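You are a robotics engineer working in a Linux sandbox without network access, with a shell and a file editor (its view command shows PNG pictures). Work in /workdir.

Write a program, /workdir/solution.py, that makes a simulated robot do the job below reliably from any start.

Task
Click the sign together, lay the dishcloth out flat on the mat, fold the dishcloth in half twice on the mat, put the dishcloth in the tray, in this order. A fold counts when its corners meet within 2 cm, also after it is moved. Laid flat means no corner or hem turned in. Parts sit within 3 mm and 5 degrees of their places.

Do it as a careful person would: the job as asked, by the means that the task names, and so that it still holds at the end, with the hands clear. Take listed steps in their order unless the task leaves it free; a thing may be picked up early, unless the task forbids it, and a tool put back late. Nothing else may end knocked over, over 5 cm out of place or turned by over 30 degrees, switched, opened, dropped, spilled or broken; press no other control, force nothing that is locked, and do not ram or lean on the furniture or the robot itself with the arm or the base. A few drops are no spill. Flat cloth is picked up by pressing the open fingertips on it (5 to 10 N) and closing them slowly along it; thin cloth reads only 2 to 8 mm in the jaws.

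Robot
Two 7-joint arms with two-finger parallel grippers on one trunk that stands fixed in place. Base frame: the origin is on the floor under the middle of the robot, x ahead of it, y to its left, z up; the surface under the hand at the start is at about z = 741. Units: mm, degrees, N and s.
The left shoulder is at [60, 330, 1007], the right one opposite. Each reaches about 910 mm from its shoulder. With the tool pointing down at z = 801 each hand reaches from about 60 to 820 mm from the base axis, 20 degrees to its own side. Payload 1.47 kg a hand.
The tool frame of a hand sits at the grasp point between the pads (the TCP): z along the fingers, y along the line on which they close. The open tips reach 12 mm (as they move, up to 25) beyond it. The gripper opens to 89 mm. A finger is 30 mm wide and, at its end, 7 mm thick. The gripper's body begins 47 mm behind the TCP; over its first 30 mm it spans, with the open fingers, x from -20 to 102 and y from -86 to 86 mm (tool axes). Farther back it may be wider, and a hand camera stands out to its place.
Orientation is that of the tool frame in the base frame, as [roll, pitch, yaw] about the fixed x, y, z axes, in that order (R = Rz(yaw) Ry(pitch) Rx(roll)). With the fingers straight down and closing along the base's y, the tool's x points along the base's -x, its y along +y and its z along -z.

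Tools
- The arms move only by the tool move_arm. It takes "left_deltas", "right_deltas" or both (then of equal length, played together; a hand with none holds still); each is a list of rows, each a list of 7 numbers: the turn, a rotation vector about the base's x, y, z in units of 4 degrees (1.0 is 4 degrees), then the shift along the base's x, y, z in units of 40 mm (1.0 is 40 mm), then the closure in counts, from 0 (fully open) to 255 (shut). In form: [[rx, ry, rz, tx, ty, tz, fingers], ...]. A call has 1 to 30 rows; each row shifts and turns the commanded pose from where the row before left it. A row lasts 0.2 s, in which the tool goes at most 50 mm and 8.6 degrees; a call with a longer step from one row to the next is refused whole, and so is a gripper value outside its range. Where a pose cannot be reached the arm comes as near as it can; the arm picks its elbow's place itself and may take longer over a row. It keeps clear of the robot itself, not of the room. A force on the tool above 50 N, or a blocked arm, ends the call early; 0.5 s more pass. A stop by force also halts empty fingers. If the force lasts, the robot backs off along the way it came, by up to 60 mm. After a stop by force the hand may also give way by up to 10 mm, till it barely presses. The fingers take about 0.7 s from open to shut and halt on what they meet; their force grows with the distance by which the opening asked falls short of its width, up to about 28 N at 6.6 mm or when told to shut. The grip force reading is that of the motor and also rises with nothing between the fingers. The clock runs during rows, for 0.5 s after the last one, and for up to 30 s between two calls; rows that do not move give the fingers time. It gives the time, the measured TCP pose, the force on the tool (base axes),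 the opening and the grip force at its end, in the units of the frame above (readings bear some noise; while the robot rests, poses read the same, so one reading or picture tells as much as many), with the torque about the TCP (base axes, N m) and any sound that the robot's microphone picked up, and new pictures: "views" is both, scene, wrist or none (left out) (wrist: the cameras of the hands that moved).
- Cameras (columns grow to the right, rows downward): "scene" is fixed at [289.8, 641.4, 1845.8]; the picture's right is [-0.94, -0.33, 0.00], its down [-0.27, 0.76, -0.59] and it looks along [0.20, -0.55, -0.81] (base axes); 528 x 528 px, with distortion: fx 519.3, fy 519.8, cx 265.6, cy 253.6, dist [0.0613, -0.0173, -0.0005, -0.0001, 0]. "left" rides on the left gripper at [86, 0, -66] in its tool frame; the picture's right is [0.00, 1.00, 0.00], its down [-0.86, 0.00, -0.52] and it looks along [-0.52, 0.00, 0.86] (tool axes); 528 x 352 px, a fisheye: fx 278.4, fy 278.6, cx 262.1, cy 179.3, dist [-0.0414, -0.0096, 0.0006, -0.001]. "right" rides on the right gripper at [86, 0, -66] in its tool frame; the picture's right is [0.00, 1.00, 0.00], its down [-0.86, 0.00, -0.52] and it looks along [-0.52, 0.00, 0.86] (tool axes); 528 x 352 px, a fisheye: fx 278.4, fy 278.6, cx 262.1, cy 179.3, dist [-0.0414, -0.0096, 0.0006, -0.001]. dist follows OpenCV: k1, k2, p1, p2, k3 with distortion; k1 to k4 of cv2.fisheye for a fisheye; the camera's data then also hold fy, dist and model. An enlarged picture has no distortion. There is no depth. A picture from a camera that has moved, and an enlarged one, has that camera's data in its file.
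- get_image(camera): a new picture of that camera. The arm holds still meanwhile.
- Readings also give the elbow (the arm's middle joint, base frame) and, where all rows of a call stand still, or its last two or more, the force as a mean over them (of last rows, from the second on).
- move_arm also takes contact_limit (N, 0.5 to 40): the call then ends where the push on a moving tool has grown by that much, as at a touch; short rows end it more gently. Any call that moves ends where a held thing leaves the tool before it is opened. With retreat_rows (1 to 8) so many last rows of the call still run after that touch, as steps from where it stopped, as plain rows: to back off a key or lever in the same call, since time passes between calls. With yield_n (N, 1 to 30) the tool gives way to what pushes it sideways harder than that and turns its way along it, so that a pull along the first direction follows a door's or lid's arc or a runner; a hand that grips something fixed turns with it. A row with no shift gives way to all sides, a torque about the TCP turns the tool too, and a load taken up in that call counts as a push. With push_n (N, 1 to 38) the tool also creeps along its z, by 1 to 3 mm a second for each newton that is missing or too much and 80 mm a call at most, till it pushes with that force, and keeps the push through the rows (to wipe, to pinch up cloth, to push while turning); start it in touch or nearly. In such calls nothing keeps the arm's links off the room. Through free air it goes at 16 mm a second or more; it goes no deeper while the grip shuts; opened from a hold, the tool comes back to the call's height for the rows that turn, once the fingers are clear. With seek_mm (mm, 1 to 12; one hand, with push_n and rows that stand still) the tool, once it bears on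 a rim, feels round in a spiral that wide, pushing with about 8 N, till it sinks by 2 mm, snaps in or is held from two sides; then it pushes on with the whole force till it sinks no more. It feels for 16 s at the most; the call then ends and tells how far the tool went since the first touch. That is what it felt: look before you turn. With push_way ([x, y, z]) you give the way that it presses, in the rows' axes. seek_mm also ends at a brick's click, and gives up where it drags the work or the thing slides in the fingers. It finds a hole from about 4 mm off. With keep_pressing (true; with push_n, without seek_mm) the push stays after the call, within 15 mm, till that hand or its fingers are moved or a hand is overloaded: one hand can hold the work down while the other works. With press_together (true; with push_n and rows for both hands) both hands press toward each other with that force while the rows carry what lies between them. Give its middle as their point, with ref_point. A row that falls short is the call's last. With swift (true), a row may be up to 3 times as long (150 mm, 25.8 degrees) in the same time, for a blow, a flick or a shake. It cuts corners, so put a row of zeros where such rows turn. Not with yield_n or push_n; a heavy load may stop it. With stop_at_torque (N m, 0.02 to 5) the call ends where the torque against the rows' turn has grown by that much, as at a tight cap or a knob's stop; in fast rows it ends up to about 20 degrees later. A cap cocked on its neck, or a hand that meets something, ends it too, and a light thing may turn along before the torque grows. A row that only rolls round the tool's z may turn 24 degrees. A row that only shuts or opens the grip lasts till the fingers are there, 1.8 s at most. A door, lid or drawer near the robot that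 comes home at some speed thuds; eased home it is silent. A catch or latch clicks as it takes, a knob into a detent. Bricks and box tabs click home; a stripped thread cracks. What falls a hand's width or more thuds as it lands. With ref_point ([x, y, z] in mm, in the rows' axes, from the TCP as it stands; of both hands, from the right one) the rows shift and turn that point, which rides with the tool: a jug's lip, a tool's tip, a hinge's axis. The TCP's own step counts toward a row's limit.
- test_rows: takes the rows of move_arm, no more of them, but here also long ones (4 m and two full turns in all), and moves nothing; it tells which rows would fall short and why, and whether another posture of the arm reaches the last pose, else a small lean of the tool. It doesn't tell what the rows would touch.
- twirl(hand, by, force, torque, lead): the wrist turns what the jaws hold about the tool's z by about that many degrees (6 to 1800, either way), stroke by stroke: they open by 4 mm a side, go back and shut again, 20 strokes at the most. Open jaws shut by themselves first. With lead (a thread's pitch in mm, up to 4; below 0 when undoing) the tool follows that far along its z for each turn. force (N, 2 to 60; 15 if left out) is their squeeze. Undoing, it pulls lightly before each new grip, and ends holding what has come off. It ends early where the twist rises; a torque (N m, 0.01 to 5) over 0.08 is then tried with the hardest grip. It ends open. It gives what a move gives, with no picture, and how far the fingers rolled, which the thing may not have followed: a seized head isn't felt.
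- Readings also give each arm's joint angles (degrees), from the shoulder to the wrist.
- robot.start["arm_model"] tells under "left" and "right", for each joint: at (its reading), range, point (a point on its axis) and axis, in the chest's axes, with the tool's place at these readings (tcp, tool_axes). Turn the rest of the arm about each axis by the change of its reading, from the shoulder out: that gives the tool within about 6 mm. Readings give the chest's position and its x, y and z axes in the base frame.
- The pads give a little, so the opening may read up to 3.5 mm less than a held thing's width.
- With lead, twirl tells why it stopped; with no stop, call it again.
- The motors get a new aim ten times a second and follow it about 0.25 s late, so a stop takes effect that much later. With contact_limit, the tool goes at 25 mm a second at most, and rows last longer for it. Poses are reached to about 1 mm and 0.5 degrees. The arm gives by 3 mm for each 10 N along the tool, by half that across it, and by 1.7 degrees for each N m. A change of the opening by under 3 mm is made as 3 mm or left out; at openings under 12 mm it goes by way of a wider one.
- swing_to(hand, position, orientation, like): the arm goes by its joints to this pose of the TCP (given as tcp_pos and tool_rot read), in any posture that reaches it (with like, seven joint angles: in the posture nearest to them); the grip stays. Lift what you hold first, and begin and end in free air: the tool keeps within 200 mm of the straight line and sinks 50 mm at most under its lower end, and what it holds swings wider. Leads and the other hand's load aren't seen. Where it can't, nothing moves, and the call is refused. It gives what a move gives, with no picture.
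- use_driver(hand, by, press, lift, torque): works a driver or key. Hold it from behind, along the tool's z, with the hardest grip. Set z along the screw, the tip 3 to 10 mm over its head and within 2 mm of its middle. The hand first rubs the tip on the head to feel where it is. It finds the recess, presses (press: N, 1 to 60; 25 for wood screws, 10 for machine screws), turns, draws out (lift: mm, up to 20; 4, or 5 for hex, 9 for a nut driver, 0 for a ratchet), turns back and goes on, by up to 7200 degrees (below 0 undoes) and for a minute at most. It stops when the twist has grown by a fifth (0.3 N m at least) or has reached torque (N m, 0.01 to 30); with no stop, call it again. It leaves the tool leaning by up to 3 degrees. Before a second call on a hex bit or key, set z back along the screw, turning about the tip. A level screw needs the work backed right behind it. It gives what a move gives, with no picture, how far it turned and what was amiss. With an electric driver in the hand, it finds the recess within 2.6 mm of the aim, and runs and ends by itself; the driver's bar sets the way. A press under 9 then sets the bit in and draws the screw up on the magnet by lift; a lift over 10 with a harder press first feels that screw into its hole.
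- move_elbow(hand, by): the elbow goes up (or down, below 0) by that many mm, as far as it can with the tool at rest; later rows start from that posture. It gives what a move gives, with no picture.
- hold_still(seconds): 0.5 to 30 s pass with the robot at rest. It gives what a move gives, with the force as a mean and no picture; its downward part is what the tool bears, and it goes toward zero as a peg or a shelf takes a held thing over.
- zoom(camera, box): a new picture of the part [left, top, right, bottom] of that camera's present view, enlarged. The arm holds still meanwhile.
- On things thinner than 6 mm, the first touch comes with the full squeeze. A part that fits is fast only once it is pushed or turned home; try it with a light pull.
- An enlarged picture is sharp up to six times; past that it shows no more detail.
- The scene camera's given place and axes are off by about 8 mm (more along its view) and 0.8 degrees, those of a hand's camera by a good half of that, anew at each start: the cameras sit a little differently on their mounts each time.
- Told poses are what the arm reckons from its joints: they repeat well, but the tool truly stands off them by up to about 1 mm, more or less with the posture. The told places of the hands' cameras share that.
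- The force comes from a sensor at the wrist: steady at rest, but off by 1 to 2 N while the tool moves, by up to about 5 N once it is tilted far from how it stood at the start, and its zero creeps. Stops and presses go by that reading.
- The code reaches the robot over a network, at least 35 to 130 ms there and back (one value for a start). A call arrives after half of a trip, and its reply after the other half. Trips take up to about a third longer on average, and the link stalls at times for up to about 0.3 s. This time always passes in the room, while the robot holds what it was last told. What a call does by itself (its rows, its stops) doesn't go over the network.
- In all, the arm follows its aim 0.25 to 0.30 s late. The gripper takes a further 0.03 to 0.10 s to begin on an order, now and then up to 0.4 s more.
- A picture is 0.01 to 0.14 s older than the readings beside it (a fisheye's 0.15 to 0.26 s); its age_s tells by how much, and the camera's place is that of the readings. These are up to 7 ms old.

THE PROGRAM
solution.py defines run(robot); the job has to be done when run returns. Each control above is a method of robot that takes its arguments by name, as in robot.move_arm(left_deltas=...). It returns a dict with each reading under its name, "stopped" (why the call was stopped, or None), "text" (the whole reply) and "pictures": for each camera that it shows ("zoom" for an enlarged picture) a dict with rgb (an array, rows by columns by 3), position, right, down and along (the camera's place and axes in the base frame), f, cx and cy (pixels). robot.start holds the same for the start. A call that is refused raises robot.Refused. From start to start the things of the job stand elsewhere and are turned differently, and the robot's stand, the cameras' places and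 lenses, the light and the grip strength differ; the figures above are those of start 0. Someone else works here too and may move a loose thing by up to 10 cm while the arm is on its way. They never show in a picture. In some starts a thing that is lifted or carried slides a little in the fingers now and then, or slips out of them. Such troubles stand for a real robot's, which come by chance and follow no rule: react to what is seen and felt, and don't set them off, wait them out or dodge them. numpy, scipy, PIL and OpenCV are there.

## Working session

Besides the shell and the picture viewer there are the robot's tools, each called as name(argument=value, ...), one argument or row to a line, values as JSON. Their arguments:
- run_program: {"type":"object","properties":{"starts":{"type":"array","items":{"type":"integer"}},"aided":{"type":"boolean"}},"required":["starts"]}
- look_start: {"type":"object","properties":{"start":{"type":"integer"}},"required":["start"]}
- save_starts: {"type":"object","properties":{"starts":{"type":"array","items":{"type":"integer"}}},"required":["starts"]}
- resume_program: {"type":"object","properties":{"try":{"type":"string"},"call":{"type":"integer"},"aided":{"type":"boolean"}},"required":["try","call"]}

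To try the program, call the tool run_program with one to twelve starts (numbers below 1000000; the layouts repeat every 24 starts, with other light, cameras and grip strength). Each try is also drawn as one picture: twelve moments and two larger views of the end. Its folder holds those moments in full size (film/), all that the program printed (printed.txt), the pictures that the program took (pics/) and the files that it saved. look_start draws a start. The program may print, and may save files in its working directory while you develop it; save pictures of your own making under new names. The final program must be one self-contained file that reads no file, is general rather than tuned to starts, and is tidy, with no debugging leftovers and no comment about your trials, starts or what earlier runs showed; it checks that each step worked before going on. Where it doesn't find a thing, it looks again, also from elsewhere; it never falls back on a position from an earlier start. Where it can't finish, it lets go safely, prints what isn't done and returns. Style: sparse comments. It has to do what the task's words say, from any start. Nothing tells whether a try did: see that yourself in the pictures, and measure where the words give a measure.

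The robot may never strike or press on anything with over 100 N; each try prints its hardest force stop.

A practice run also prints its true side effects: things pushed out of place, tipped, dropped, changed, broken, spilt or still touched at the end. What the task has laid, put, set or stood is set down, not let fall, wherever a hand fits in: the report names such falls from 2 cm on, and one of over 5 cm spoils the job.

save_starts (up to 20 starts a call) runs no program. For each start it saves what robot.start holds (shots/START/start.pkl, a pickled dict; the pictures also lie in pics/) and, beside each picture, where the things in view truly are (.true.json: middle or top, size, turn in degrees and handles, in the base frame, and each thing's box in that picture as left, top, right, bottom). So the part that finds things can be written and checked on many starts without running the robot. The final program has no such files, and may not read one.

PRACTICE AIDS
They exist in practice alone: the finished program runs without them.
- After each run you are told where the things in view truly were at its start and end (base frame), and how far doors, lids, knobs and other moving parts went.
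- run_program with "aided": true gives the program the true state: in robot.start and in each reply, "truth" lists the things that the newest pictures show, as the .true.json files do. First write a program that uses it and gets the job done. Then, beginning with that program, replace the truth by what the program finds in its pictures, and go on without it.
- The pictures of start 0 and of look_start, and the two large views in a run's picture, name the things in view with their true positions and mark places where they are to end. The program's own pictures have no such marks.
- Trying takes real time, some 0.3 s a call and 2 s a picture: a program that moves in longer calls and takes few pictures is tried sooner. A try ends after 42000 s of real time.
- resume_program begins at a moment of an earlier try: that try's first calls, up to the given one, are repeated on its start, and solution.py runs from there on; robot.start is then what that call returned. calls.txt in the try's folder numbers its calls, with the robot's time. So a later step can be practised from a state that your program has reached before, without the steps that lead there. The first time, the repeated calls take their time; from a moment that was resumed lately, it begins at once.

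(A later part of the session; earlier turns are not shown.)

```bash
cd /workdir; cat src/h_cloth.py src/i_fold.py
```

```text
# ---------------------------------------------------------------- seeing the cloth

OPEN, HALF, QUARTER = (400, 282), (400, 141), (200, 141)
CORNERS = np.array([(-1, -1), (1, -1), (1, 1), (-1, 1)])


class Cloth:
    """The cloth's outline as a rectangle of the given size; x runs along it, to the left or away from the robot."""

    def __init__(self, chart, size):
        fabric, ground = chart.layer("cloth", MAT + 1), sum(chart.layer(shade, MAT + 1) for shade in ("mat", "table", "tray"))
        ground = np.minimum(ground, 1)
        mask = largest(grown(grown(grown(fabric > 0.5, 3), -8), 5))
        self.size, self.area = np.array(size, float), mask.sum() * CELL ** 2
        self.match, self.p, self.yaw = chart.slab(np.float32(mask) - ground, size, range(-44, 136, 4))
        fall = np.dstack(np.gradient(cv2.GaussianBlur(np.float32(mask), (0, 0), 1.5)))
        rim = mask & ~grown(mask, -CELL) & grown(ground > 0.5, 8)
        self.rim = (chart.grid[rim] - unit(fall[rim] + 1e-9) * CELL / 2 - self.p[:2]) @ self.R[:2, :2]
        self.corners = np.array([self.point(self.corner(signs)) for signs in CORNERS])

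    R = property(lambda self: turn(Z, self.yaw))

    @property
    def warp(self):
        """How far the worst corner lies from that of a true rectangle."""
        ideal, seen = (CORNERS * self.size / 2) @ (1, 1j), (self.corners - self.corners.mean(0)) @ (1, 1j, 0)
        return np.abs(seen - ideal * np.exp(1j * np.angle(np.vdot(ideal, seen)))).max()

    def is_neat(self, match=0.88):
        return self.match > match and 0.9 < self.area / self.size.prod() < 1.15

    def point(self, local):
        return at(self.p + self.R[:, :2] @ local, MAT)

    def edge(self, axis, sign, place, reach=40):
        """Where the outline crosses this axis on this side, at a place along the other axis."""
        across, along = self.rim[:, axis], self.rim[:, 1 - axis]
        near = ((np.abs(across - sign * self.size[axis] / 2) < 25) & (np.abs(along - place) < reach)
                & (np.abs(along) < self.size[1 - axis] / 2 - 14))
        if near.sum() < 8:
            return sign * self.size[axis] / 2
        return least_squares(lambda v: v[0] + v[1] * (along[near] - place) - across[near],
                             (np.median(across[near]), 0), loss="soft_l1").x[0]

    def corner(self, signs):
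        return np.array([self.edge(axis, signs[axis], signs[1 - axis] * self.size[1 - axis] / 2, 90) for axis in (0, 1)])


def look_down(hand, place):
    """A list with a wide picture of this place from above; it is empty if the hand cannot get there."""
    spots = hand.eye.vantages(place, (0, hand.outward(place)), (31, 40, 50), (400,), 12)
    hand.grip(89)
    for spot in sorted(spots, key=lambda spot: spot[3] + 10 * spot[1][2, 2] + 4 * abs(spot[1][1, 0]))[:2]:
        with contextlib.suppress(Failed):
            hand.go(*spot[:3])
            return [hand.eye.wide()]
    return []


def bare_chart(rig, views, leftmost=np.inf):
    if not views:
        raise Failed("no camera can be brought over the cloth")
    chart = Chart(views, rig.low - 12, np.minimum(rig.high, (np.inf, leftmost)))
    mask_known(rig, chart)
    return chart


def see_cloth(rig, centre, size):
    """Measures the cloth in a picture by each hand."""
    views = []
    for hand in rig.hands:
        hand.other.park()
        views += look_down(hand, centre + Y * hand.sign * size[0] / 5)
    return Cloth(bare_chart(rig, views), size)


# ---------------------------------------------------------------- laying the cloth out

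Stance = collections.namedtuple("Stance", "cost hand track posture bodies")


def stances(hand, tracks, opening, drawbacks=0, marks=7, ignore=()):
    """Those tracks of poses that the arm can follow, the easiest first."""
    marks = np.linspace(0, len(tracks[0]) - 1, marks).astype(int)
    p, R = (np.array([[track[i][k] for track in tracks] for i in marks]) for k in (0, 1))
    first, worst = hand.chain.postures(p[0] + Z * 60, R[0])
    q, bodies = first, []
    for pose in zip(p, R):
        q, strain = hand.chain.solve(*pose, q, relax=6)
        worst = np.maximum(worst, strain)
        bodies.append(hand.body(q, opening))
    bodies = np.stack(bodies, 1)
    gap = hand.rig.clearance(bodies, ignore, floor=False).min(1)
    cost = worst + np.maximum(0, 25 - gap) / 3 + drawbacks
    return [Stance(cost[i], hand, tracks[i], first[i], bodies[i]) for i in cost.argsort() if worst[i] < 15 and gap[i] > 4]


def easiest(choices):
    if not choices:
        raise Failed("the hand cannot reach the cloth")
    return min(choices, key=lambda stance: stance.cost)


def best_pair(lefts, rights, apart=45):
    """The easiest two stances in which the arms keep apart."""
    for pair in sorted(itertools.product(lefts, rights), key=lambda pair: pair[0].cost + pair[1].cost)[:1500]:
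        a, b = (stance.bodies[:, stance.bodies[0, :, 3] > 10] for stance in pair)
        if (norm(a[:, :, None, :3] - b[:, None, :, :3]) - a[:, :, None, 3] - b[:, None, :, 3]).min() > apart:
            return pair
    raise Failed("the hands cannot reach the cloth")


def together(hands, tracks, **options):
    """Plays the tracks to their ends; cloth that merely brushes past open fingers is no reason to stop."""
    rig = hands[0].rig
    while tracks[0]:
        stopped = rig.play(dict(zip(hands, tracks)), **options)
        if stopped and ("left the tool" not in stopped or all(track[0][2] is None and hand.opening == 0
                                                              for hand, track in zip(hands, tracks))):
            raise Failed(stopped)
        tracks = [track[rig.rows_played:] for track in tracks]


def approach(chosen, opening):
    """Brings the hands to just above the beginnings of their tracks."""
    hands = [stance.hand for stance in chosen]
    order = sorted(chosen, key=lambda stance: stance.hand.sign * stance.track[0][0][1])
    order[0].hand.other.park()
    for stance in order:
        stance.hand.grip(opening)
        stance.hand.go(stance.track[0][0] + Z * 60, stance.track[0][1], stance.posture)
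    together(hands, [[(stance.track[0][0] + Z * z, None, None) for z in (40, 22, 10, 5, 5)] for stance in chosen])
    return hands


def rise(hands):
    together(hands, [[(hand.aim_p + Z * z, None, None) for z in (8, 20, 40, 65, 90)] for hand in hands])


def pressings(hand, way, places):
    """Stances for pressing on one of these places of the cloth (along, across, drawback) as it goes its way."""
    tracks, drawbacks = [], []
    for (along, across, drawback), spin, tilt in itertools.product(places, range(0, 360, 45), (0, 22)):
        tips = [at(pose, MAT) + turn(Z, pose[2]) @ (along, across, 0) for pose in way]
        tools = [tool(pose[2] + spin, tilt) for pose in way]
        if min(p[0] for p in tips) > hand.rig.low[0] + 36:
            tracks.append([(p - R[:, 2] * tip(45) + Z * 15 * sin(tilt), R) for p, R in zip(tips, tools)])
            drawbacks.append(drawback + tilt / 3)
    return stances(hand, tracks, 45, np.array(drawbacks)) if tracks else []


def slide(chosen, opening=45):
    """Draws what lies under the fingertips along."""
    hands = approach(chosen, opening)
    press = dict(push_n=6, push_way=[0, 0, -1])
    together(hands, [[(None, None, None)] * 5 for _ in hands], **press)
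    together(hands, [[(at(p, stance.hand.aim_p[2]), R, None) for p, R in stance.track] for stance in chosen], **press)
    rise(hands)


def uncover(rig):
    """Draws the cloth back from the parts, as far as it can hang over the table's edge without sliding off."""
    if rig.uncovered:
        return
    cloth = see_cloth(rig, rig.mat[0] + Y * 350, OPEN)
    report(rig, cloth, 'cover')  #dbg
    far = (cloth.corners[1] + cloth.corners[2]) / 2
    pull = min(85, far[0] - rig.low[0] - 250)
    if pull > 20 and abs(cloth.yaw) < 40:
        way = np.linspace(at(cloth.p, cloth.yaw), at(cloth.p - X * pull, cloth.yaw), 8)
        choices = []
        for hand in rig.hands:
            sides = hand.sign * np.array([105, 75, 45])
            alongs = (rig.low[0] + 42 + pull - cloth.p[0] + sides * sin(cloth.yaw)) / cos(cloth.yaw)
            choices.append(pressings(hand, way, list(zip(alongs, sides, (0, 2, 5)))))
        slide(best_pair(*choices))
    rig.uncovered = True
    for part in rig.parts:
        part.confirmed &= norm(part.p - far) > 220


def way_round(cloth, centre, yaw):
    """Poses (x, y, yaw) that swing the cloth round its far corner, which first draws back from what stands behind."""
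    corner = np.array([200, -141, 0])
    start, end = cloth.p + cloth.R @ corner, centre + turn(Z, yaw) @ corner
    way = []
    for t in np.linspace(0, 1, 2 + int((7 * abs(yaw - cloth.yaw) + norm(end - start)) / 18)):
        shares = (min(1, 2.5 * t), t * t, 0) if start[0] > end[0] else (min(1, 2.5 * t), t, 0)
        now = cloth.yaw + (yaw - cloth.yaw) * t
        way.append(at(start + (end - start) * shares - turn(Z, now) @ corner, now))
    return way


def swing_round(rig, cloth, centre, yaw):
    way = way_round(cloth, centre, yaw)
    pair = best_pair(pressings(rig.left, way, [(160, -105, 0), (125, -105, 3), (160, -60, 3), (165, -10, 6)]),
                     pressings(rig.right, way, [(along, -105, along / 15 + 11) for along in range(-135, 70, 20)]))
    dbg('slide', [(float(s.cost.round(1)), fmt((s.track[0][0] - cloth.p) @ cloth.R)) for s in pair])  #dbg
    slide(pair)


def square_up(rig, cloth, centre, yaw):
    """Draws the two corners of one long edge to their places, which pulls the rest straight."""
    R = turn(Z, yaw)
    misses = CORNERS * OPEN / 2 - ((cloth.corners - centre) @ R)[:, :2]
    pair = max(((1, 0), (2, 3)), key=lambda pair: sum(norm(misses[i]) + misses[i, 1] * CORNERS[i, 1] for i in pair))
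    choices = []
    for hand, i in zip(rig.hands, pair):
        begin = cloth.corners[i] - R[:, :2] @ (CORNERS[i] * 36)
        end = begin + R[:, :2] @ (misses[i] + CORNERS[i] * (2, 0))
        choices.append(pressings(hand, np.linspace(at(begin, yaw), at(end, yaw), 8), [(0, 0, 0)]))
    dbg('square', pair, fmt(misses))  #dbg
    slide(best_pair(*choices))


def lay_out(rig, place):
    centre, yaw = rig.mat
    hem = centre + np.linspace((-141, -200, 10), (141, -200, 10), 9)
    goal = centre + Y * np.clip(35 - rig.fixtures["tray"][0].distance(hem).min(), 0, 14)
    for _ in range(6):
        cloth = see_cloth(rig, place, OPEN)
        report(rig, cloth, 'open')  #dbg
        on_mat = (np.abs((cloth.corners - centre) @ turn(Z, yaw))[:, :2] < (160, 226)).all()
        if on_mat and cloth.warp < 7:
            return cloth
        if norm(cloth.p - goal) > 45 or abs(cloth.yaw - yaw - 90) > 12:
            swing_round(rig, cloth, goal, yaw + 90)
        else:
            square_up(rig, cloth, goal, yaw + 90)
        place = centre
    raise Hopeless("the cloth could not be laid out on the mat")


# ---------------------------------------------------------------- folding

DOWN = [0, 0, -1]
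END_BITE, SPINE_BITE = 44, 30


def ease(n):
    return (1 - cos(180 * ramp(n))) / 2


@contextlib.contextmanager
def hollow_tray(rig):
    """Lets the tray count by its sloping walls alone."""
    tray = rig.fixtures["tray"][0]
    rig.fixtures["tray"] = [Box(tray.centre + tray.R[:, axis] * sign * (tray.half[axis] - inset), tray.R @ turn((Y, -X)[axis], sign * lean),
                                np.where(np.arange(3) == axis, 6, (*(2 * tray.half[:2]), 64 / cos(lean))))
                            for axis, inset, lean in ((0, 33, 45), (1, 22, 32)) for sign in (1, -1)]
    try:
        yield tray
    finally:
        rig.fixtures["tray"] = [tray]


def strip_place(rig):
    """Place and direction for the first fold: in easy reach, pointing at the tray, and so far from it that a hand gets at its end."""
    first = rig.mat[0] + X * np.clip(CFG['px'] - rig.mat[0][0], -30, 30)
    yaw = np.clip(bearing(first - X * 22 - tray_goal(rig.fixtures["tray"][0], first)), 90 - CFG['al'], 90 + CFG['al'])
    places = first + np.outer(range(0, 91, 5), Y)
    shapes = rig.right.shape(places - heading(yaw) * 188 + Z * tip(52), np.tile(tool(yaw - 90), (len(places), 1, 1)), 52)
    with hollow_tray(rig):
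        return places[np.minimum(rig.clearance(shapes, floor=False), 12).argmax()], yaw


def tray_goal(tray, p):
    """The point on the tray's long axis, near its middle, that is best reached from p."""
    return tray.centre + tray.R[:, 0] * np.clip((p - tray.centre) @ tray.R[:, 0], -CFG['gx'], CFG['gx'])


def fold_track(p, R, middle, goal, way, twist, hang=151):
    """Lifts the cloth till it hangs and lays it down, dragging the hem at first so that it trails."""
    lay = polyline([(-hang - 30, hang), (-hang - 15, hang - 20), (60 - hang, hang - 50), (-3, 11), (-2, 10)], 16)
    top = goal - way * (hang + 30)
    centres = ([(middle + Z * hang * t, 0) for t in (0, *ramp(12))]
               + [(middle + (top - middle) * t + Z * hang, t) for t in (*ease(14), 1, 1, 1)]
               + [(goal + way * d + Z * z, 1) for d, z in (*lay, (0, 7))])
    return [(centre + turn(Z, twist * t) @ (p - middle), turn(Z, twist * t) @ R) for centre, t in centres]


def bear_on(hands, push):
    """Presses the open fingertips down and rolls each tool till both its fingers bear alike."""
    idle = [(hand.force, hand.torque) for hand in hands]
    tools = [hand.aim_R for hand in hands]
    for rows in (8, 5, 5, 5, 5):
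        together(hands, [[(None, R, None)] * rows for R in tools], push_n=push, push_way=DOWN)
        axes, levers = [np.cross(R[:, 1], Z) for R in tools], []
        for hand, (force, torque), axis in zip(hands, idle, axes):
            load = hand.force - force
            levers.append((1000 * (hand.torque - torque) @ axis - tip(hand.opening) * load @ hand.R[:, 1]) / max(load[2], 3))
        dbg2('level', np.round(levers))  #dbg
        if np.abs(levers).max() < 4:
            break
        tools = [turn(axis, np.clip(lever, -35, 35) * push / 260) @ R for axis, lever, R in zip(axes, levers, tools)]


def pinch(hands, opening):
    together(hands, [[(None, None, None)] * 3] * len(hands))
    bear_on(hands, 8)
    closing = [(None, None, opening * (1 - t)) for t in ramp(10)] + [(None, None, 0)] * 2
    together(hands, [closing] * len(hands), push_n=8, push_way=DOWN)
    dbg2('pinch', [float(hand.width) for hand in hands])  #dbg
    if min(hand.width for hand in hands) < 1.2:
        together(hands, [[(hand.aim_p + Z * 6, None, w) for w in (20, 40, 50, 50)] for hand in hands])
        rise(hands)
        raise Failed("the cloth was not pinched")


def fold_lengthwise(rig, cloth, place, yaw):
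    """Pinches both ends of the middle line, lifts the cloth till it hangs double and lays it down toward the robot."""
    ends = (cloth.corners[1] + cloth.corners[2]) / 2, (cloth.corners[0] + cloth.corners[3]) / 2
    middle, along = (ends[0] + ends[1]) / 2, unit(ends[0] - ends[1])
    way, choices = heading(yaw + 90), []
    for hand, end in zip(rig.hands, ends):
        p = end - along * hand.sign * 22 + Z * tip(50)
        tracks = [fold_track(p, tool(bearing(along) + spin), middle, place + way * 70, way, yaw - bearing(along)) for spin in (0, 180)]
        choices.append(stances(hand, tracks, 50, marks=12))
    pair = best_pair(*choices)
    hands = approach(pair, 50)
    pinch(hands, 50)
    together(hands, [[(p, R, None) for p, R in stance.track[1:]] for stance in pair])
    dbg2('held', [float(h.width) for h in hands])  #dbg
    together(hands, [[(hand.aim_p + way * w / 2, None, w) for w in (10, 20, 30, 40, 50, 50)] for hand in hands])
    rise(hands)


def scoop(stance, outward, bite, thickness):
    """Takes all layers at an edge: one finger holds them down while the other, bearing on the mat, sweeps them up."""
    hand, opening, R, axis = stance.hand, bite + 8, stance.track[0][1], np.cross(outward, Z)
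    roll, push = np.degrees(thickness / (opening + 7)), 11
    approach([stance], opening)
    hand.play(hand.line(R=turn(axis, -roll) @ R) + [(None, None, None)] * 3)
    force, torque = hand.force, hand.torque
    for _ in range(5):
        together([hand], [[(None, turn(axis, -roll) @ R, None)] * 6], push_n=push)
        load = hand.force - force
        miss = 0.08 * (opening + 7) - (1000 * (hand.torque - torque) @ axis - tip(opening) * load @ outward) / max(load[2], 3)
        dbg2('miss %.1f roll %.2f' % (miss, roll), hand.p, load)  #dbg
        if abs(miss) < 4:
            break
        roll += np.clip(miss, -20, 20) * push / 220
    start = hand.aim_p
    sweep = [(start - outward * opening / 2 * t, turn(axis, -roll - 2.2 * t) @ R, opening * (1 - t)) for t in ramp(10)]
    together([hand], [sweep + [(None, None, 0)] * 6], push_n=push)
    low = hand.aim_p
    w = float(hand.width)  #dbg
    together([hand], [hand.line(low + Z * 30 - outward * 3, R, step=8) + [(None, None, None)] * 2])
    dbg('scoop', w, float(hand.width))  #dbg
    if hand.width < 0.6 * thickness:
        together([hand], [hand.line(low + Z * 10, step=8) + [(low + Z * 10 + outward * w / 2, None, w) for w in range(14, 85, 14)]])
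        rise([hand])
        raise Failed("not all layers of the cloth were taken")


def flip_track(p, R, along, goal, pull):
    """Draws the scooped end back and carries it over; there one finger stays put while the end unrolls, then brushes over it."""
    lifted = p + along * (END_BITE / 2 + 7) + Z * 30
    begin = lifted - along * (pull + min(21, 3 * pull))
    end = goal - along * (pull + END_BITE + CFG['d1']) + Z * (16 + tip(0))
    drag = [lifted + (begin - lifted) * t for t in ease(8)]
    arc = [begin + (end - begin) * s + Z * 120 * sin(180 * t) for s, t in zip(ease(28), ramp(28))]
    release = [end + along * w / 2 for w in (12, 20, 30, 40, 50, 60, 70, 70)]
    brush = [end + along * (35 + d) - Z * z for d, z in polyline([(0, 0), (10, 16 - CFG['zb']), (42, 16 - CFG['zb']), (54, 0)], 9)]
    return [(q, R) for q in (p, *drag, *arc, *release, *brush)]


def fold_across(rig, strip):
    """Scoops up the right end and turns it over onto the other; returns where the cloth then lies."""
    along, ends = strip.R[:, 0], []
    for end, inset in ((-1, 70), (1, 70 + CFG['sh'])):
        across = strip.edge(1, 1, end * 165) - inset
        ends.append(strip.point((strip.edge(0, end, across, 25), across)))
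    p = ends[0] + along * (END_BITE / 2 - 4) + Z * (tip(END_BITE + 8) + 2)
    pull = np.clip((ends[1] - rig.mat[0]) @ along - 205, CFG['pull'], 70)
    with hollow_tray(rig):
        tracks = [flip_track(p, tool(bearing(along) + spin), along, ends[1], pull) for spin in (90, -90)]
        stance = easiest([stance for hand in rig.hands for stance in stances(hand, tracks, END_BITE + 8, marks=16)])
    scoop(stance, -along, END_BITE, 2.2)
    rows = [(p, R, w) for (p, R), w in zip(stance.track[1:], [None] * 36 + [12, 20, 30, 40, 50, 60] + [70] * 20)]
    for phase in (rows[:22], rows[22:36], rows[36:44], rows[44:]):
        together([stance.hand], [phase])
        QUIETLY(laid, rig, {22: 'top %.0f' % pull, 14: 'down', 8: 'open'}.get(len(phase), 'brushed'), np.cross(Z, along), along)  #dbg
    rise([stance.hand])
    return ends[1] - along * (100 + pull)


# ---------------------------------------------------------------- putting the cloth away

def see_tray(rig):
    """Places the tray afresh and returns a chart of it."""
    rig.left.park()
    tray = rig.fixtures["tray"][0]
    views = [view for d in (-70, 70) for view in look_down(rig.right, at(tray.centre, TABLE) + tray.R[:, 0] * d)]
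    views = views or look_down(rig.right, at(tray.centre, TABLE) + (-60, 90, 0))
    if not views:
        raise Failed("no camera can be brought over the tray")
    find_tray(rig, Chart(views))
    centre = rig.fixtures["tray"][0].centre
    return Chart(views, centre - (210, 130, 0), centre + (210, 130, 0))


def ways_over(tray, p, outward):
    """Tracks that draw the cloth by its spine over the tray's rim and lay it on the floor behind."""
    across = tray.R[:, 1]
    goal = tray_goal(tray, p)
    ahead, length = unit(at(goal - p, 0)), norm(at(goal - p, 0))
    rim = length - 137 / abs(ahead @ across)
    way = polyline([(0, 30), (max(5, rim - 130), 35), (max(10, rim - 50), CFG['H']), (rim + 110, CFG['H']), (length + CFG['dx'], 24)], CFG['v'])
    for spin, lean in itertools.product((90, -90), (36, 28, 20, 12)):
        R, axis, twist = tool(bearing(outward) + spin), np.cross(Z, ahead), wrap(bearing(ahead) - bearing(outward))
        track = []
        for i, (s, z) in enumerate(way):
            t = min(1, (i + 1) * CFG['v'] / 120)
            now = turn(axis, lean * t) @ turn(Z, twist * t) @ R
            track.append((at(p, MAT) + ahead * s + Z * z - now[:, 2] * tip(0), now))
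        parted = track[-1][0] + turn(axis, lean) @ -ahead * 14
        leaving = [(parted + ahead * 35 * t + Z * 60 * t * t, now) for t in ramp(8)]
        yield [(p, R), *track, *leaving], (45 - lean) / 3


def put_away(rig, quarter, bite):
    """Scoops up the spine, which lies toward the tray, and draws the cloth in."""
    hand, outward = rig.right, -quarter.R[:, 0]
    p = quarter.point((quarter.edge(0, -1, CFG['so'], 25), CFG['so'])) - outward * (bite / 2 - 4) + Z * (tip(bite + 8) + 2)
    with hollow_tray(rig) as tray:
        tracks, drawbacks = zip(*ways_over(tray, p - outward * (bite / 2 + 7) + Z * 30, outward))
        stance = easiest(stances(hand, [[(p, track[0][1]), *track] for track in tracks], 34, np.array(drawbacks), 24))
    dbg2('way', stance.cost.round(1), stance.track[-1][1][:, 2], 'heading %.0f' % bearing(stance.track[-9][0] - p))  #dbg
    scoop(stance, outward, bite, 3.4)
    rows = [(p, R, None) for p, R in stance.track[2:]]
    laid(rig, 's', np.cross(outward, Z), -outward)  #dbg
    together([hand], [rows[:-8]])
    QUIETLY(laid, rig, 'c', np.cross(outward, Z), -outward)  #dbg
    up = hand.aim_R[:, 1] * np.sign(hand.aim_R[2, 1])
    together([hand], [[(hand.aim_p + up * (w - 6) / 2, None, w) for w in (14, 22, 34, 34)] + rows[-8:]])
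    rise([hand])
    hand.move(at(tray.centre, 960), tool(bearing(hand.aim_R[:, 0])))
```

```bash
cd /workdir; cat src/dbg.py dev/e70.py dev/e71.py; cat lg.sh ov.sh pk.sh; cat tmp/lib.py tmp/coll.py; ls tmp | head -100
```

```text
# ======== development only
import pickle, time
np.set_printoptions(precision=2, suppress=True, linewidth=200)
LOG = []; CAP=1300; VERBOSE=False
_call = Rig.call
def _logged(self, control, **a):
    if len(LOG)>CAP: raise Hopeless("call cap")
    r = _call(self, control, **a); LOG.append(r); return r
Rig.call = _logged
def show(h, tag=''):
    r = h.rig.reading; s = h.side
    extra = ' / '.join(l for l in r['text'].split('\n') if l and not l.startswith(('left_', 'right_', 'chest', 'time', 'left joints', 'right joints')))
    print(tag, '#%d' % len(LOG), 't', r['time'], s[0], r[s + '_tcp_pos'], r[s + '_tool_rot'], 'F', r[s + '_ft_force'], 'T', r[s + '_wrist_torque'], 'w', r[s + '_gripper_width'], 'q', np.round(r[s + '_joint angles']).astype(int).tolist(), extra)
def truth(rig, name, say=True):
    for r in LOG[::-1] + [rig.robot.start]:
        t = [t for t in r.get('truth') or [] if t['name'] == name]
        if t:
            if say: print('  T', name, [(k.get('centre', k.get('top')), k.get('yaw'), k.get('tilt'), k.get('foot_top_z')) for k in t])
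            return t
def dzoom(h, P, size):
    p, R = h.p, h.R
    Q = np.array([[0, 1, 0], [-.8567, 0, -.5158], [-.5158, 0, .8567]]) @ (R.T @ (P - p) - [86, 0, -66])
    r = np.hypot(Q[0], Q[1]) + 1e-9; th = np.arctan2(r, Q[2]); d = th * (1 - .0414 * th ** 2)
    u = 278 * d * Q[:2] / r + [264, 176]; hw = min(174, size / 2 / norm(Q) * 278); u = np.clip(u, hw, [528 - hw, 352 - hw])
    return h.rig.call('zoom', camera=h.side, box=[int(u[0] - hw), int(u[1] - hw), int(u[0] + hw), int(u[1] + hw)])['pictures']['zoom']
def dlook(P, yaw, elev, dist):
    R = tool(yaw, 90 - elev + 31)
    return np.array(P) - R @ [-.5158, 0, .8567] * dist - R @ [86, 0, -66], R
def nextcfg():
    import fcntl; lock=open('/workdir/dev/lock','w'); fcntl.flock(lock,fcntl.LOCK_EX)
    L = open('/workdir/dev/cfgs.txt').read().strip().split('\n'); open('/workdir/dev/cfgs.txt', 'w').write('\n'.join(L[1:]) + '\n'); print('CFG', L[0]); return eval('dict(%s)' % L[0])
def true_part(t):
    cls={'sign foot':Foot,'sign post':Post,'card frame':Frame,'offer card':Card,'header clip':Clip}[t['name']]
    R=turn(Z,t['yaw'])
    if cls is Post and t['tilt']>45: R=R@turn(Y,90)
    if cls is Card: R=R@turn(X,-t['tilt'])
    q=cls(np.zeros(3),R); q.place(np.array(t['centre'],float)-R[:,2]*q.height/2,R)
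    if cls in (Foot,Frame) and q.p[2]<745: q.place(at(q.p,TABLE),R)
    return q
def true_scene(rig,T):
    M=np.array(T['mat'][0]['top']); F=at(M+[225,100,0],740)
    rig.parts=[Foot(F,turn(Z,-90))]+[true_part(t) for n in ('sign post','card frame','offer card','header clip') for t in T[n]]
    c=T['offer card'][0]; rig.fixtures['block']=[Box(at(np.array(c['centre'])-heading(c['yaw']+90)*1.5,TABLE+10),turn(Z,c['yaw']),(76,28,20))]
    t=T['show tray'][0]; rig.fixtures['tray']=[Box(at(t['top'],771),turn(Z,t['yaw']),(275,407,63))]
    t=T['leaflet'][0] if 'leaflet' in T else dict(centre=F+[185,30,0],yaw=-90)
    c=np.array(t['centre'],float); R=turn(Z,t['yaw'])
    rig.fixtures['leaflet']=[Box(at(c,873)+R@[0,s*46,0],R@turn(X,s*19),(420,10,282)) for s in (1,-1)]
    return M
_measure=measure; SHOTS=[]; KEEP=False; MUTE=None
def measure(rig,part,views,*a,**k):
    p0,R0=part.centre,part.R; before=part.pose; s=_measure(rig,part,views,*a,**k)
    if KEEP: pickle.dump(dict(name=part.name,before=before,after=part.pose,held=bool(part.holder),a=a,k=k,screens=[(b.centre,b.R,b.half*2) for b in screens(rig,part)],views=[({**v.picture,'rgb':cv2.imencode('.png',v.picture['rgb'])[1]},v.p,v.R,v.width,v.mount) for v in views]),open('m%03d.pkl'%len(SHOTS),'wb'))
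    if MUTE is not None: MUTE.append(s)
    else: (dbg if s<.62 or norm(part.centre-p0)>3.5 else dbg2)('  meas m%d'%len(SHOTS),part.name,'sup %.2f'%s,part.centre.round(1),'d',(part.centre-p0).round(1),turn_between(R0,part.R).round(1))
    for v in views:
        im=(255*(v.rgb/255)**.7).astype(np.uint8); pts=np.vstack([outline(v,placed(m.look()[0],*m.pose),screens(rig,m),2)[0] for m in rig.parts if m.stands_on(part)])
        for u in v.project(pts): cv2.circle(im,tuple((u*8).round().astype(int).tolist()),11,(0,255,0),-1,shift=3)
        cv2.putText(im,'%d %s %.2f'%(len(LOG),part.name,s),(5,30),0,1,(255,0,255),2); cv2.imwrite('m%03d.jpg'%len(SHOTS),im[...,::-1]); SHOTS.append(0)
    return s
def all_truth(rig):
    T={}
    for r in [rig.robot.start]+LOG:
        for t in r.get('truth') or []: T.setdefault(t['name'],{})[tuple(np.round(np.array(t.get('centre',t.get('top')))/30)) if 'post' in t['name'] else 0]=t
    return {k:list(v.values()) for k,v in T.items()}

def dbg2(*a): print('#%d'%len(LOG),*a,file=open('log.txt','a'))
def dbg(*a): dbg2(*a); QUIET or print('#%d'%len(LOG),*a)
QUIET=True
def _failed(self,*a):
    import traceback; dbg2('FAILED',*a,'<',' '.join(f.name for f in traceback.extract_stack()[-2:-7:-1])); Exception.__init__(self,*a)
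Failed.__init__=_failed
_rec=recognise
def recognise(rig,part,eye):
    global MUTE
    MUTE=[]; ok=_rec(rig,part,eye); (dbg2 if ok else dbg)(' rec m%d'%len(SHOTS),part.name,ok,np.round(MUTE,2),part.centre.round()); MUTE=None
    return ok
def corners_true(rig,fresh=False):
    if fresh: rig.call('get_image',camera='scene')
    t=truth(rig,'dishcloth',False)
    return np.array(t[0]['own_corners'])[ORDER or [0,1,2,3]] if t else np.zeros((4,3))
def spread(C): return max(norm(a-c) for a in C for c in C)
def fmt(a): return str(np.round(a).astype(int).tolist()).replace(' ','')
ORDER=[]
def report(rig,cloth,tag):
    C=corners_true(rig,True); M=rig.mat[0]; head='%s m%.2f a%.2f yaw %.0f'%(tag,cloth.match,cloth.area/cloth.size.prod(),cloth.yaw)
    if not C.any(): return dbg(head)
    dbg2(tag,fmt(C-M))
    if tag in ('open','cover'):
        C0=np.array(truth(rig,'dishcloth',False)[0]['own_corners']); ORDER[:]=[int(((C0-C0.mean(0))@d).argmax()) for d in ((-1,-1,0),(-1,1,0),(1,1,0),(1,-1,0))]
        err=max(min(norm(c[:2]-k[:2]) for k in cloth.corners) for c in C)
        return dbg(head,'at',fmt((cloth.p-M)[:2]),'warp %.0f err %.0f'%(cloth.warp,err))
    v=cloth.R[:,0]*np.sign(cloth.R[1,0]); u=np.cross(v,Z)*CFG['way']
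    if tag=='strip': return dbg(head,'B-T left,right',fmt((C[0]-C[1])@np.array([u,v]).T),fmt((C[3]-C[2])@np.array([u,v]).T))
    dbg(head,fmt((C[[0,2,3]]-C[1])@np.array([u,v,Z]).T),'SPREAD %.0f'%spread(C))
def hung(rig,tag,u):
    C=corners_true(rig,True); w=[float(h.width) for h in rig.hands if h.opening==0]
    if not C.any(): return dbg(tag,w)
    if spread(C)>200: return dbg(tag,fmt((C[0]-C[1])@np.array([u,-Z]).T),fmt((C[3]-C[2])@np.array([u,-Z]).T),w)
    u=u*np.sign((truth(rig,'dishcloth',False)[0]['centre']-C.mean(0))@u); dbg(tag,fmt((C[[0,2,3]]-C[1])@np.array([u,-Z]).T),'S%.0f'%spread(C),w)
def recall(robot):
    p=[t for t in robot.start['truth'] if t['name']=='dishcloth'][0]['centre']
    for n in range(24):
        for f in __import__('glob').glob('/workdir/shots/%d/pics/*.true.json'%n):
            j=__import__('json').load(open(f)); j=j if isinstance(j,list) else next(v for v in j.values() if isinstance(v,list))
            if any(t['name']=='dishcloth' and norm(np.subtract(t['centre'],p))<2.5 for t in j):
                rig=restore(robot,sorted(__import__('glob').glob('/workdir/states/%d.pkl'%(72+n)))[0]); fake_sign(rig); rig.layout=72+n; return rig
def keep(rig,name='state.pkl'):
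    pickle.dump(dict(mat=rig.mat,low=rig.low,high=rig.high,fixtures={k:[(b.centre,b.R,b.half*2) for b in v] for k,v in rig.fixtures.items()},parts=[(q.name,q.pose) for q in rig.parts],mounts=[h.eye.mount for h in rig.hands]),open(name,'wb'))
def restore(robot,path):
    st=pickle.load(open(path,'rb')); rig=Rig(robot); rig.mat,rig.low,rig.high=st['mat'],st['low'],st['high']
    rig.fixtures={k:[Box(*b) for b in v] for k,v in st['fixtures'].items()}
    rig.parts=[{'foot':Foot,'post':Post,'frame':Frame,'card':Card,'clip':Clip}[n](*pose) for n,pose in st['parts']]
    for h,m in zip(rig.hands,st['mounts']): h.eye.mount,h.eye.calibrated=m,True
    return rig
def fake_sign(rig):
    f=rig.all(Foot)[0]; rig.fixtures['sign']=[Box(f.p+Z*85,f.R,(96,22,170))]
CFG=dict(sh=8,zb=7,d1=21,pull=0,way=-1,H=85,dx=62,gx=35,px=530,al=12,v=12,so=10)
def peek(rig,tag,zoom=None):
    C=corners_true(rig,True); dbg(tag,fmt(C-rig.mat[0]),'spread %.0f'%spread(C) if spread(C)<100 else '')
    return C
def shot(rig,tag):
    if not CFG['pics']: return
    peek(rig,tag); pic=LOG[-1]['pictures']['scene']; v=View(pic,Z,np.eye(3),0); u=v.project(at(rig.mat[0],800)); u=np.clip(u,110,418)
    rig.call('zoom',camera='scene',box=[int(k) for k in (*(u-110),*(u+110))])
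def trace(rig,tag,way,second):
    if second or not CFG['trace']: return
    C=corners_true(rig,True); a,b=rig.left.p,rig.right.p; u=unit(at(a-b,0)); d=(C-(a+b)/2)@u
    dbg2(tag,'hem %.1f'%d.mean(),fmt(d)); CFG.setdefault('hems',[]).append(round(d.mean(),1))
def scene_box(rig,P,hw):
    pic=[r for r in LOG if 'scene' in (r.get('pictures') or {})][-1]['pictures']['scene']; u=np.clip(View(pic,Z,np.eye(3),0).project(P),hw,528-hw)
    return [int(k) for k in (*(u-hw),*(u+hw))]
def laid(rig,tag,u,v):
    C=corners_true(rig,True)
    if not C.any(): return dbg(tag)
    dbg(tag,fmt((C[[0,2,3]]-C[1])@np.array([u,v,Z]).T),'y%.0f'%(C[1]-rig.mat[0])[1])
def QUIETLY(f,*a):
    global QUIET
    q,QUIET=QUIET,True; f(*a); QUIET=q

_click=click_in; DROPPED=set()
def click_in(hand,foot,host,seat):
    part=hand.held; rig=hand.rig
    if part.name in ('post','frame','clip') and part.name not in DROPPED:
        DROPPED.add(part.name); rng=np.random.default_rng(int(abs(foot.p[0]*1000+len(DROPPED))))
        p,R=tool_for(hand,compose(host.pose,seat)); hand.other.park()
        off=np.array([rng.uniform(10,55),rng.choice((-1,1))*rng.uniform(20,90),50]) if part.name=='post' else np.array([rng.uniform(-80,20),rng.choice((-1,1))*rng.uniform(70,140),40])
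        R=turn(Z,rng.uniform(-25,25))@turn(Y,-12)@R
        with contextlib.suppress(Failed): hand.go(p+Z*60,R); hand.move(p+off+Z*10)
        hand.grip(60); hand.play([(None,None,None)]*4); hand.move(hand.aim_p+Z*30); hand.grip(0)
        rig.call('get_image',camera='scene'); dbg('TESTDROP',part.name,[(t['centre'],t['yaw'],t['tilt']) for t in truth(rig,{'post':'sign post','frame':'card frame','clip':'header clip'}[part.name],False)],fmt(foot.p))
        still_held(hand)
    _click(hand,foot,host,seat)
def card_test(rig):
    card=rig.all(Card)[0]; spot=free_spot(rig)
    hand,grip,pose,final=plan(rig,card,(spot+Z*60,turn(Z,90)),spot); pick(hand,card,grip)
    p,R=tool_for(hand,pose); hand.go(p,R); hand.move(p-Z*35,turn(Y,-30)@R); hand.grip(60); hand.play([(None,None,None)]*5); hand.move(hand.aim_p+Z*60); hand.held=None; rig.parts.remove(card)
    for push,tilt,roll in ((3,0,0),(8,0,0),(15,0,0),(25,0,0),(8,20,0),(8,0,1),(15,0,-1)):
        hand.park(); rig.call('get_image',camera='scene'); t=truth(rig,'offer card',False)[0]; print('card',t['centre'],t['yaw'],t['tilt'])
        c=at(t['centre'],MAT); ways=[]
        for spin in (0,180):
            R=tool(t['yaw']+spin,tilt,roll); ways.append((hand.chain.postures(c-R[:,2]*tip(76),R)[1][0],R))
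        R=min(ways,key=lambda w:w[0])[1]; p=c-R[:,2]*tip(76)+Z*15*sin(tilt)
        hand.grip(76); hand.go(p+Z*50,R); hand.move(p+Z*4,step=10,rest=2)
        if roll==0 and tilt==0: bear_on([hand],push)
        else: hand.play([(None,None,None)]*8,push_n=push,push_way=DOWN)
        hand.play([(None,None,w) for w in (72,68,64,60,56,52,48,48,48,48)],push_n=push,push_way=DOWN); w0=hand.width
        hand.eye.zoom(c,140)
        hand.play(hand.line(hand.aim_p+Z*25,step=4)+[(None,None,None)]*3); hand.eye.zoom(c,140); t=truth(rig,'offer card',False)[0]
        print('push',push,tilt,roll,'w',w0,hand.width,t['centre'],t['tilt'])
        hand.play(hand.line(hand.aim_p-Z*18,step=4)); hand.grip(85); hand.move(hand.aim_p+Z*60)
def run(robot):
    rig=Rig(robot); survey(rig)
    try:
        if abs(rig.mat[0][0]-490)<10 and abs(rig.mat[0][1]+100)<10 and rig.all(Card)[0].p[1]<165: return card_test(rig)
        build_sign(rig); print('SIGN OK',len(LOG))
    except (Failed,Hopeless) as why: print('STOPPED',why,len(LOG))
    withdraw(rig)
#!/bin/bash
# lg.sh rundir from to
awk -v a=$2 -v b=$3 '{n=substr($1,2)+0} n>=a&&n<=b' runs/$1/log.txt | grep -v "^#[0-9]*       *\[" | grep -v "near cloth" | sed 's/the commanded pose is now the measured one//; s/  */ /g' | cut -c1-${4:-150}
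#!/bin/bash
# ov.sh cols W run:idx ...
cd /workdir; rm -f tmp/a.png; python3 - "$@" <<'Q'
import sys,cv2,numpy as np
exec(open('tmp/lib.py').read().split('def save')[1].split('def closeups')[0].join(['def save','']))
save('a.png',[cv2.imread('runs/%s/m%03d.jpg'%(a.split(':')[0],int(a.split(':')[1])))[...,::-1] for a in sys.argv[3:]],int(sys.argv[1]),int(sys.argv[2]))
Q
#!/bin/bash
# pk.sh cols glob... : last matching picture(s) of each run
cd /workdir; rm -f tmp/a.png; python3 - "$@" <<'P'
import sys,glob,cv2,numpy as np
exec(open('tmp/lib.py').read().split('def save')[1].split('def closeups')[0].join(['def save','']))
cols,W,sl,pat=int(sys.argv[1]),int(sys.argv[2]),sys.argv[3],sys.argv[4]; ims=[]
for d in sys.argv[5:]:
    for f in eval('sorted(glob.glob(d+"/pics/"+pat))[%s]'%sl):
        im=np.uint8(255*(cv2.imread(f)[...,::-1]/255)**.8).copy(); cv2.putText(im,d.split('start')[-1]+' '+f.split('/')[-1][:-4],(5,22),0,.7,(255,0,255),2); ims.append(im)
save('a.png',ims,cols,W)
P
import glob,pickle
exec(''.join(open(f).read() for f in sorted(glob.glob('/workdir/src/[a-z]_*.py')))+open('/workdir/src/dbg.py').read())
class Fake:
    def __init__(s,n): s.start=pickle.load(open(f'/workdir/shots/{n}/start.pkl','rb'))
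def survey(n):
    d=glob.glob(f'/workdir/runs/04[45]_start{n+24}/out.pkl')[0]; o=pickle.load(open(d,'rb'))
    T={}
    for t in o.pop('truth'): T.setdefault(t['name'],[]).append(t)
    return {k:View(*v) for k,v in o.items()},T
def save(name,ims,cols,W=1600):
    ims=[np.clip(i,0,255).astype(np.uint8) for i in ims]; ims=[cv2.cvtColor(i,cv2.COLOR_GRAY2RGB) if i.ndim==2 else i for i in ims]
    h=max(i.shape[0] for i in ims); w=max(i.shape[1] for i in ims); out=np.zeros((h*((len(ims)+cols-1)//cols),w*cols,3),np.uint8)
    for k,i in enumerate(ims): out[h*(k//cols):,w*(k%cols):][:i.shape[0],:i.shape[1]]=i
    if out.shape[1]>W: out=cv2.resize(out,(W,out.shape[0]*W//out.shape[1]),interpolation=cv2.INTER_AREA)
    cv2.imwrite('/workdir/tmp/'+name,out[...,::-1])
def closeups(n):
    o=pickle.load(open(f'/workdir/runs/046_start{n}/out.pkl','rb')); return {k:View(*v) for k,v in o.items()}
def overlay(v,pieces,hidden=None,g=.6,sp=1.5):
    im=(255*(v.rgb/255)**g).astype(np.uint8).copy()
    pts,nr=outline(v,pieces,hidden or [],sp)
    for u in v.project(pts): cv2.circle(im,tuple((u*8).round().astype(int).tolist()),9,(255,255,0),-1,shift=3)
    return im
def dark(v): return -np.log(cv2.GaussianBlur(v.rgb[...,2],(0,0),.8)+12)
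import json
def picview(f,mount,width=89):
    j=json.load(open(f[:-3]+'json')); pic={k:(np.array(v) if not isinstance(v,str) else v) for k,v in j.items()}; pic['rgb']=cv2.imread(f)[...,::-1]
    A=np.array([j[k] for k in ('right','down','along')]); R=A.T@np.array([[0,1,0],[-cos(31.1),0,-sin(31.1)],[-sin(31.1),0,cos(31.1)]])
    return View(pic,pic['position']-R@[86,0,-66],R,width,np.array(mount))
def unpack(t):
    pic=dict(t[0]); pic['rgb']=cv2.imdecode(pic['rgb'],1); return View(pic,*t[1:])
KINDS={'foot':Foot,'post':Post,'frame':Frame,'card':Card,'clip':Clip}
def dataset(pat='runs/06[01]_start*/data.pkl'):
    for f in sorted(glob.glob(pat)):
        o=pickle.load(open(f,'rb')); rig=Rig(Fake(0)); st=o['state']; rig.mat,rig.low,rig.high=st['mat'],st['low'],st['high']
        rig.fixtures={k:[Box(*b) for b in v] for k,v in st['fixtures'].items()}
        rig.parts=[KINDS[n](*pose) for n,pose in st['parts'] if n!='post']+[true_part(t) for t in o['truth'].get('sign post',[])]
        yield int(f.split('start')[1].split('/')[0]),rig,o
import sys,glob,re,numpy as np
def load(pat):
    for d in sorted(glob.glob('/workdir/runs/%s_start*'%pat)):
        try: L=[l.split(' ',1)[1].strip() for l in open(d+'/log.txt')]
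        except OSError: continue
        o=dict(run=d.split('/')[-1].replace('_start',':'),cfg={},sc=[])
        for l in L:
            w=l.split()
            if not w: continue
            if w[0]=='CFG': o['cfg']=eval('dict(%s)'%l[4:])
            if w[0]=='scoop': o['sc'].append((float(w[1]),float(w[2])))
            if w[0]=='top': o['pull']=w[1]
            if w[0] in('s','a','b','c','open','down') and len(w)==3 and w[2][0]=='y': o[w[0]]=np.array(eval(w[1])); o[w[0]+'y']=int(w[2][1:])
            if w[0] in('quarter','tray') and 'SPREAD' in l: o[w[0]]=np.array(eval(w[-3])); o[w[0]+'S']=int(w[-1]); o[w[0]+'yaw']=int(w[4]); o[w[0]+'m']=w[1]
            if w[0]=='quarter' and len(w)==2: o['qy']=eval(w[1])[1][1]
            if w[0]=='strip' and 'B-T' in l: o['strip']=w[-2]+w[-1]
        yield o
f=lambda a:str(np.array(a).tolist()).replace(' ','')
if __name__=='__main__':
  for o in load(sys.argv[1]):
    g=lambda k:f(o[k][2]) if k in o else '-'
    print(o['run'],','.join('%s%s'%kv for kv in o['cfg'].items()),o.get('strip',''),'p'+o.get('pull','-'),'sc',' '.join('%.0f/%.0f'%s for s in o['sc']),'| Q',f(o['quarter']) if 'quarter' in o else '-',o.get('quarterS'),'dy',o.get('qy',0)-o.get('openy',0),'|',g('s'),g('b'),'| T',f(o['tray']) if 'tray' in o else '-',o.get('trayS'),o.get('traym',''))
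a.png
b.png
ba.pkl
ba.py
cal.py
coll.py
design.py
dims.py
e1.py
ed.py
fish.py
i_fold_book.py
lib.py
log.txt
matposts.pkl
mont.py
o1.txt
o2.txt
rect.py
scenes0.png
scenes1.png
scenes2.png
scenes3.png
src_132
summ.py
t.py
t2.py
t3.py
t4.py
t5.py
t_9293.py
t_book.py
t_cart.py
t_dbg.py
t_drop.py
t_f2.py
t_f2b.py
t_fA.py
t_fB.py
t_mesh.py
t_route.py
t_side.py
t_side2.py
t_stuck.py
t_stuck2.py
t_sw.py
t_swing.py
t_swing2.py
t_tray.py
t_tray2.py
t_way.py
tcov.py
tdet.py
tmat.py
tplan.py
tput.py
trec.py
tslide.py
tsur.py
```

```bash
cd /workdir; ls runs | tail -30; ls runs/132_start84 | grep -v "^m[0-9]" ; ls runs/132_start84/pics | wc -l; df -h /workdir | tail -1; cat tmp/ed.py; cat dev/e70.py | head -30; head -c 1500 runs/132_start84/printed.txt
```

```text
131_start78
131_start79
131_start80
131_start82
131_start86
131_start91
132_start84
132_start85
132_start86
132_start87
132_start88
132_start89
132_start90
132_start91
132_start92
132_start93
132_start94
132_start95
133_start72
133_start73
133_start75
133_start76
133_start77
133_start78
133_start79
133_start80
133_start81
133_start82
133_start83
133_start92
calls.txt
film
film.png
log.txt
pics
printed.txt
solution.py
state.pkl
208
/dev/vda        252G  4.5G   77G   6% /
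def sub(f,a,b,n=1):
    f='/workdir/src/'+f; s=open(f).read(); assert s.count(a)>=1,(f,a); open(f,'w').write(s.replace(a,b,n))

Done.
```

```bash
cd /workdir; for s in 77 81; do echo == $s; grep -nE "clip" runs/133_start$s/log.txt | grep -v "near cloth" | cut -c1-170; done; tail -5 runs/133_start77/calls.txt | cut -c1-300
```

```text
== 77
8:#88  rec m9 clip True [1. 1. 1.] [634. 250. 755.]
148:#572  rec m267 clip True [1.   1.   1.   0.43 0.42 0.43] [634. 250. 755.]
149:#572 PLAN clip left True
150:#576   meas m267 clip sup 1.00 [634.1 249.9 755. ] d [0.1 0.1 0.1] [-0. -0.  0.]
151:#590 TESTDROP clip [([597.0, -7.0, 747.0], 109.0, 90)] [665,48,741]
152:#590 FAILED the clip slipped out of the fingers < still_held click_in mount build_sign run
154:#597  rec m274 clip True [0.66 0.66 0.66 1.   0.98 0.5 ] [598.  -7. 746.]
155:#597 PLAN clip right False
156:#601   meas m274 clip sup 1.00 [597.   -6.2 746.1] d [-0.9  1.   0.2] [ 0.  -0.  -0.1]
158:#619  rec m281 clip True [1.   1.   1.   0.14 0.19 0.08] [441. -89. 755.]
159:#619 PLAN clip left True
160:#625   meas m281 clip sup 0.99 [440.9 -89.4 755. ] d [-0.  -0.4  0.1] [-0.  -0.   0.2]
161:#638   meas m282 clip sup 0.89 [663.2  49.4 948.2] d [-0.   1.9  0.5] [ 0.7 -0.1 -0.1]
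164:#644 clip 0 0 left [ 0.43 -0.13  6.1 ] [-0.1 -0.1  0.4]
191:#686   meas m289 clip sup 1.00 [663.7  47.2 893.1] d [-0.   0.6 -3.1] [-0.3 -0.3  0. ]
192:#686 check clip 1.0 -3.1
== 81
8:#92  rec m9 clip True [1. 1. 1.] [721. 139. 755.]
133:#514 PLAN clip left True
134:#521   meas m178 clip sup 1.00 [719.4 138.3 754.9] d [-1.9 -0.6  0.1] [-0.  -0.   3.1]
135:#535 TESTDROP clip [([682.0, 149.0, 747.0], 51.0, 93)] [665,-50,741]
136:#535 FAILED the clip slipped out of the fingers < still_held click_in mount build_sign run
138:#541  rec m185 clip True [0.63 0.63 0.63 1.   0.86 0.76] [685. 149. 746.]
142:#565  rec m191 clip True [0.56 0.28 0.54 0.99 0.82 0.86] [684. 149. 746.]
143:#565 PLAN clip left False
144:#571   meas m191 clip sup 1.00 [685.9 150.4 745.9] d [ 1.8  1.8 -0.1] [-0.  -0.   0.3]
146:#590  rec m198 clip True [0.52 0.24 0.52 1.   1.   0.67] [ 440. -187.  746.]
147:#590 PLAN clip left False
148:#595   meas m198 clip sup 1.00 [ 444.7 -190.1  745.8] d [ 4.5 -2.8 -0.1] [ 0.   0.  -0.4]
150:#616  rec m205 clip True [1.   1.   1.   0.42 0.42 0.41] [ 370. -277.  755.]
151:#616 PLAN clip right True
152:#620   meas m205 clip sup 0.99 [ 369.4 -276.9  755.1] d [-0.2 -0.1  0.1] [0. 0. 0.]
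153:#634   meas m206 clip sup 0.97 [664.6 -51.7 949.5] d [-0.  -1.   1.6] [ 0.2 -0.1  0. ]
156:#641 clip 0 0 left [-0.12 -0.41  5.96] [0.4 0.8 1.1]
170:#663   meas m213 clip sup 1.00 [664.5 -52.4 895.4] d [ 0.  -1.9 -0.8] [-0.4  0.2  0.1]
171:#663 check clip 1.0 -0.8
684 1021.3 s swing_to
685 1022.7 s hold_still
686 1022.8 s zoom
687 1024.9 s swing_to
688 1027.7 s swing_to
```

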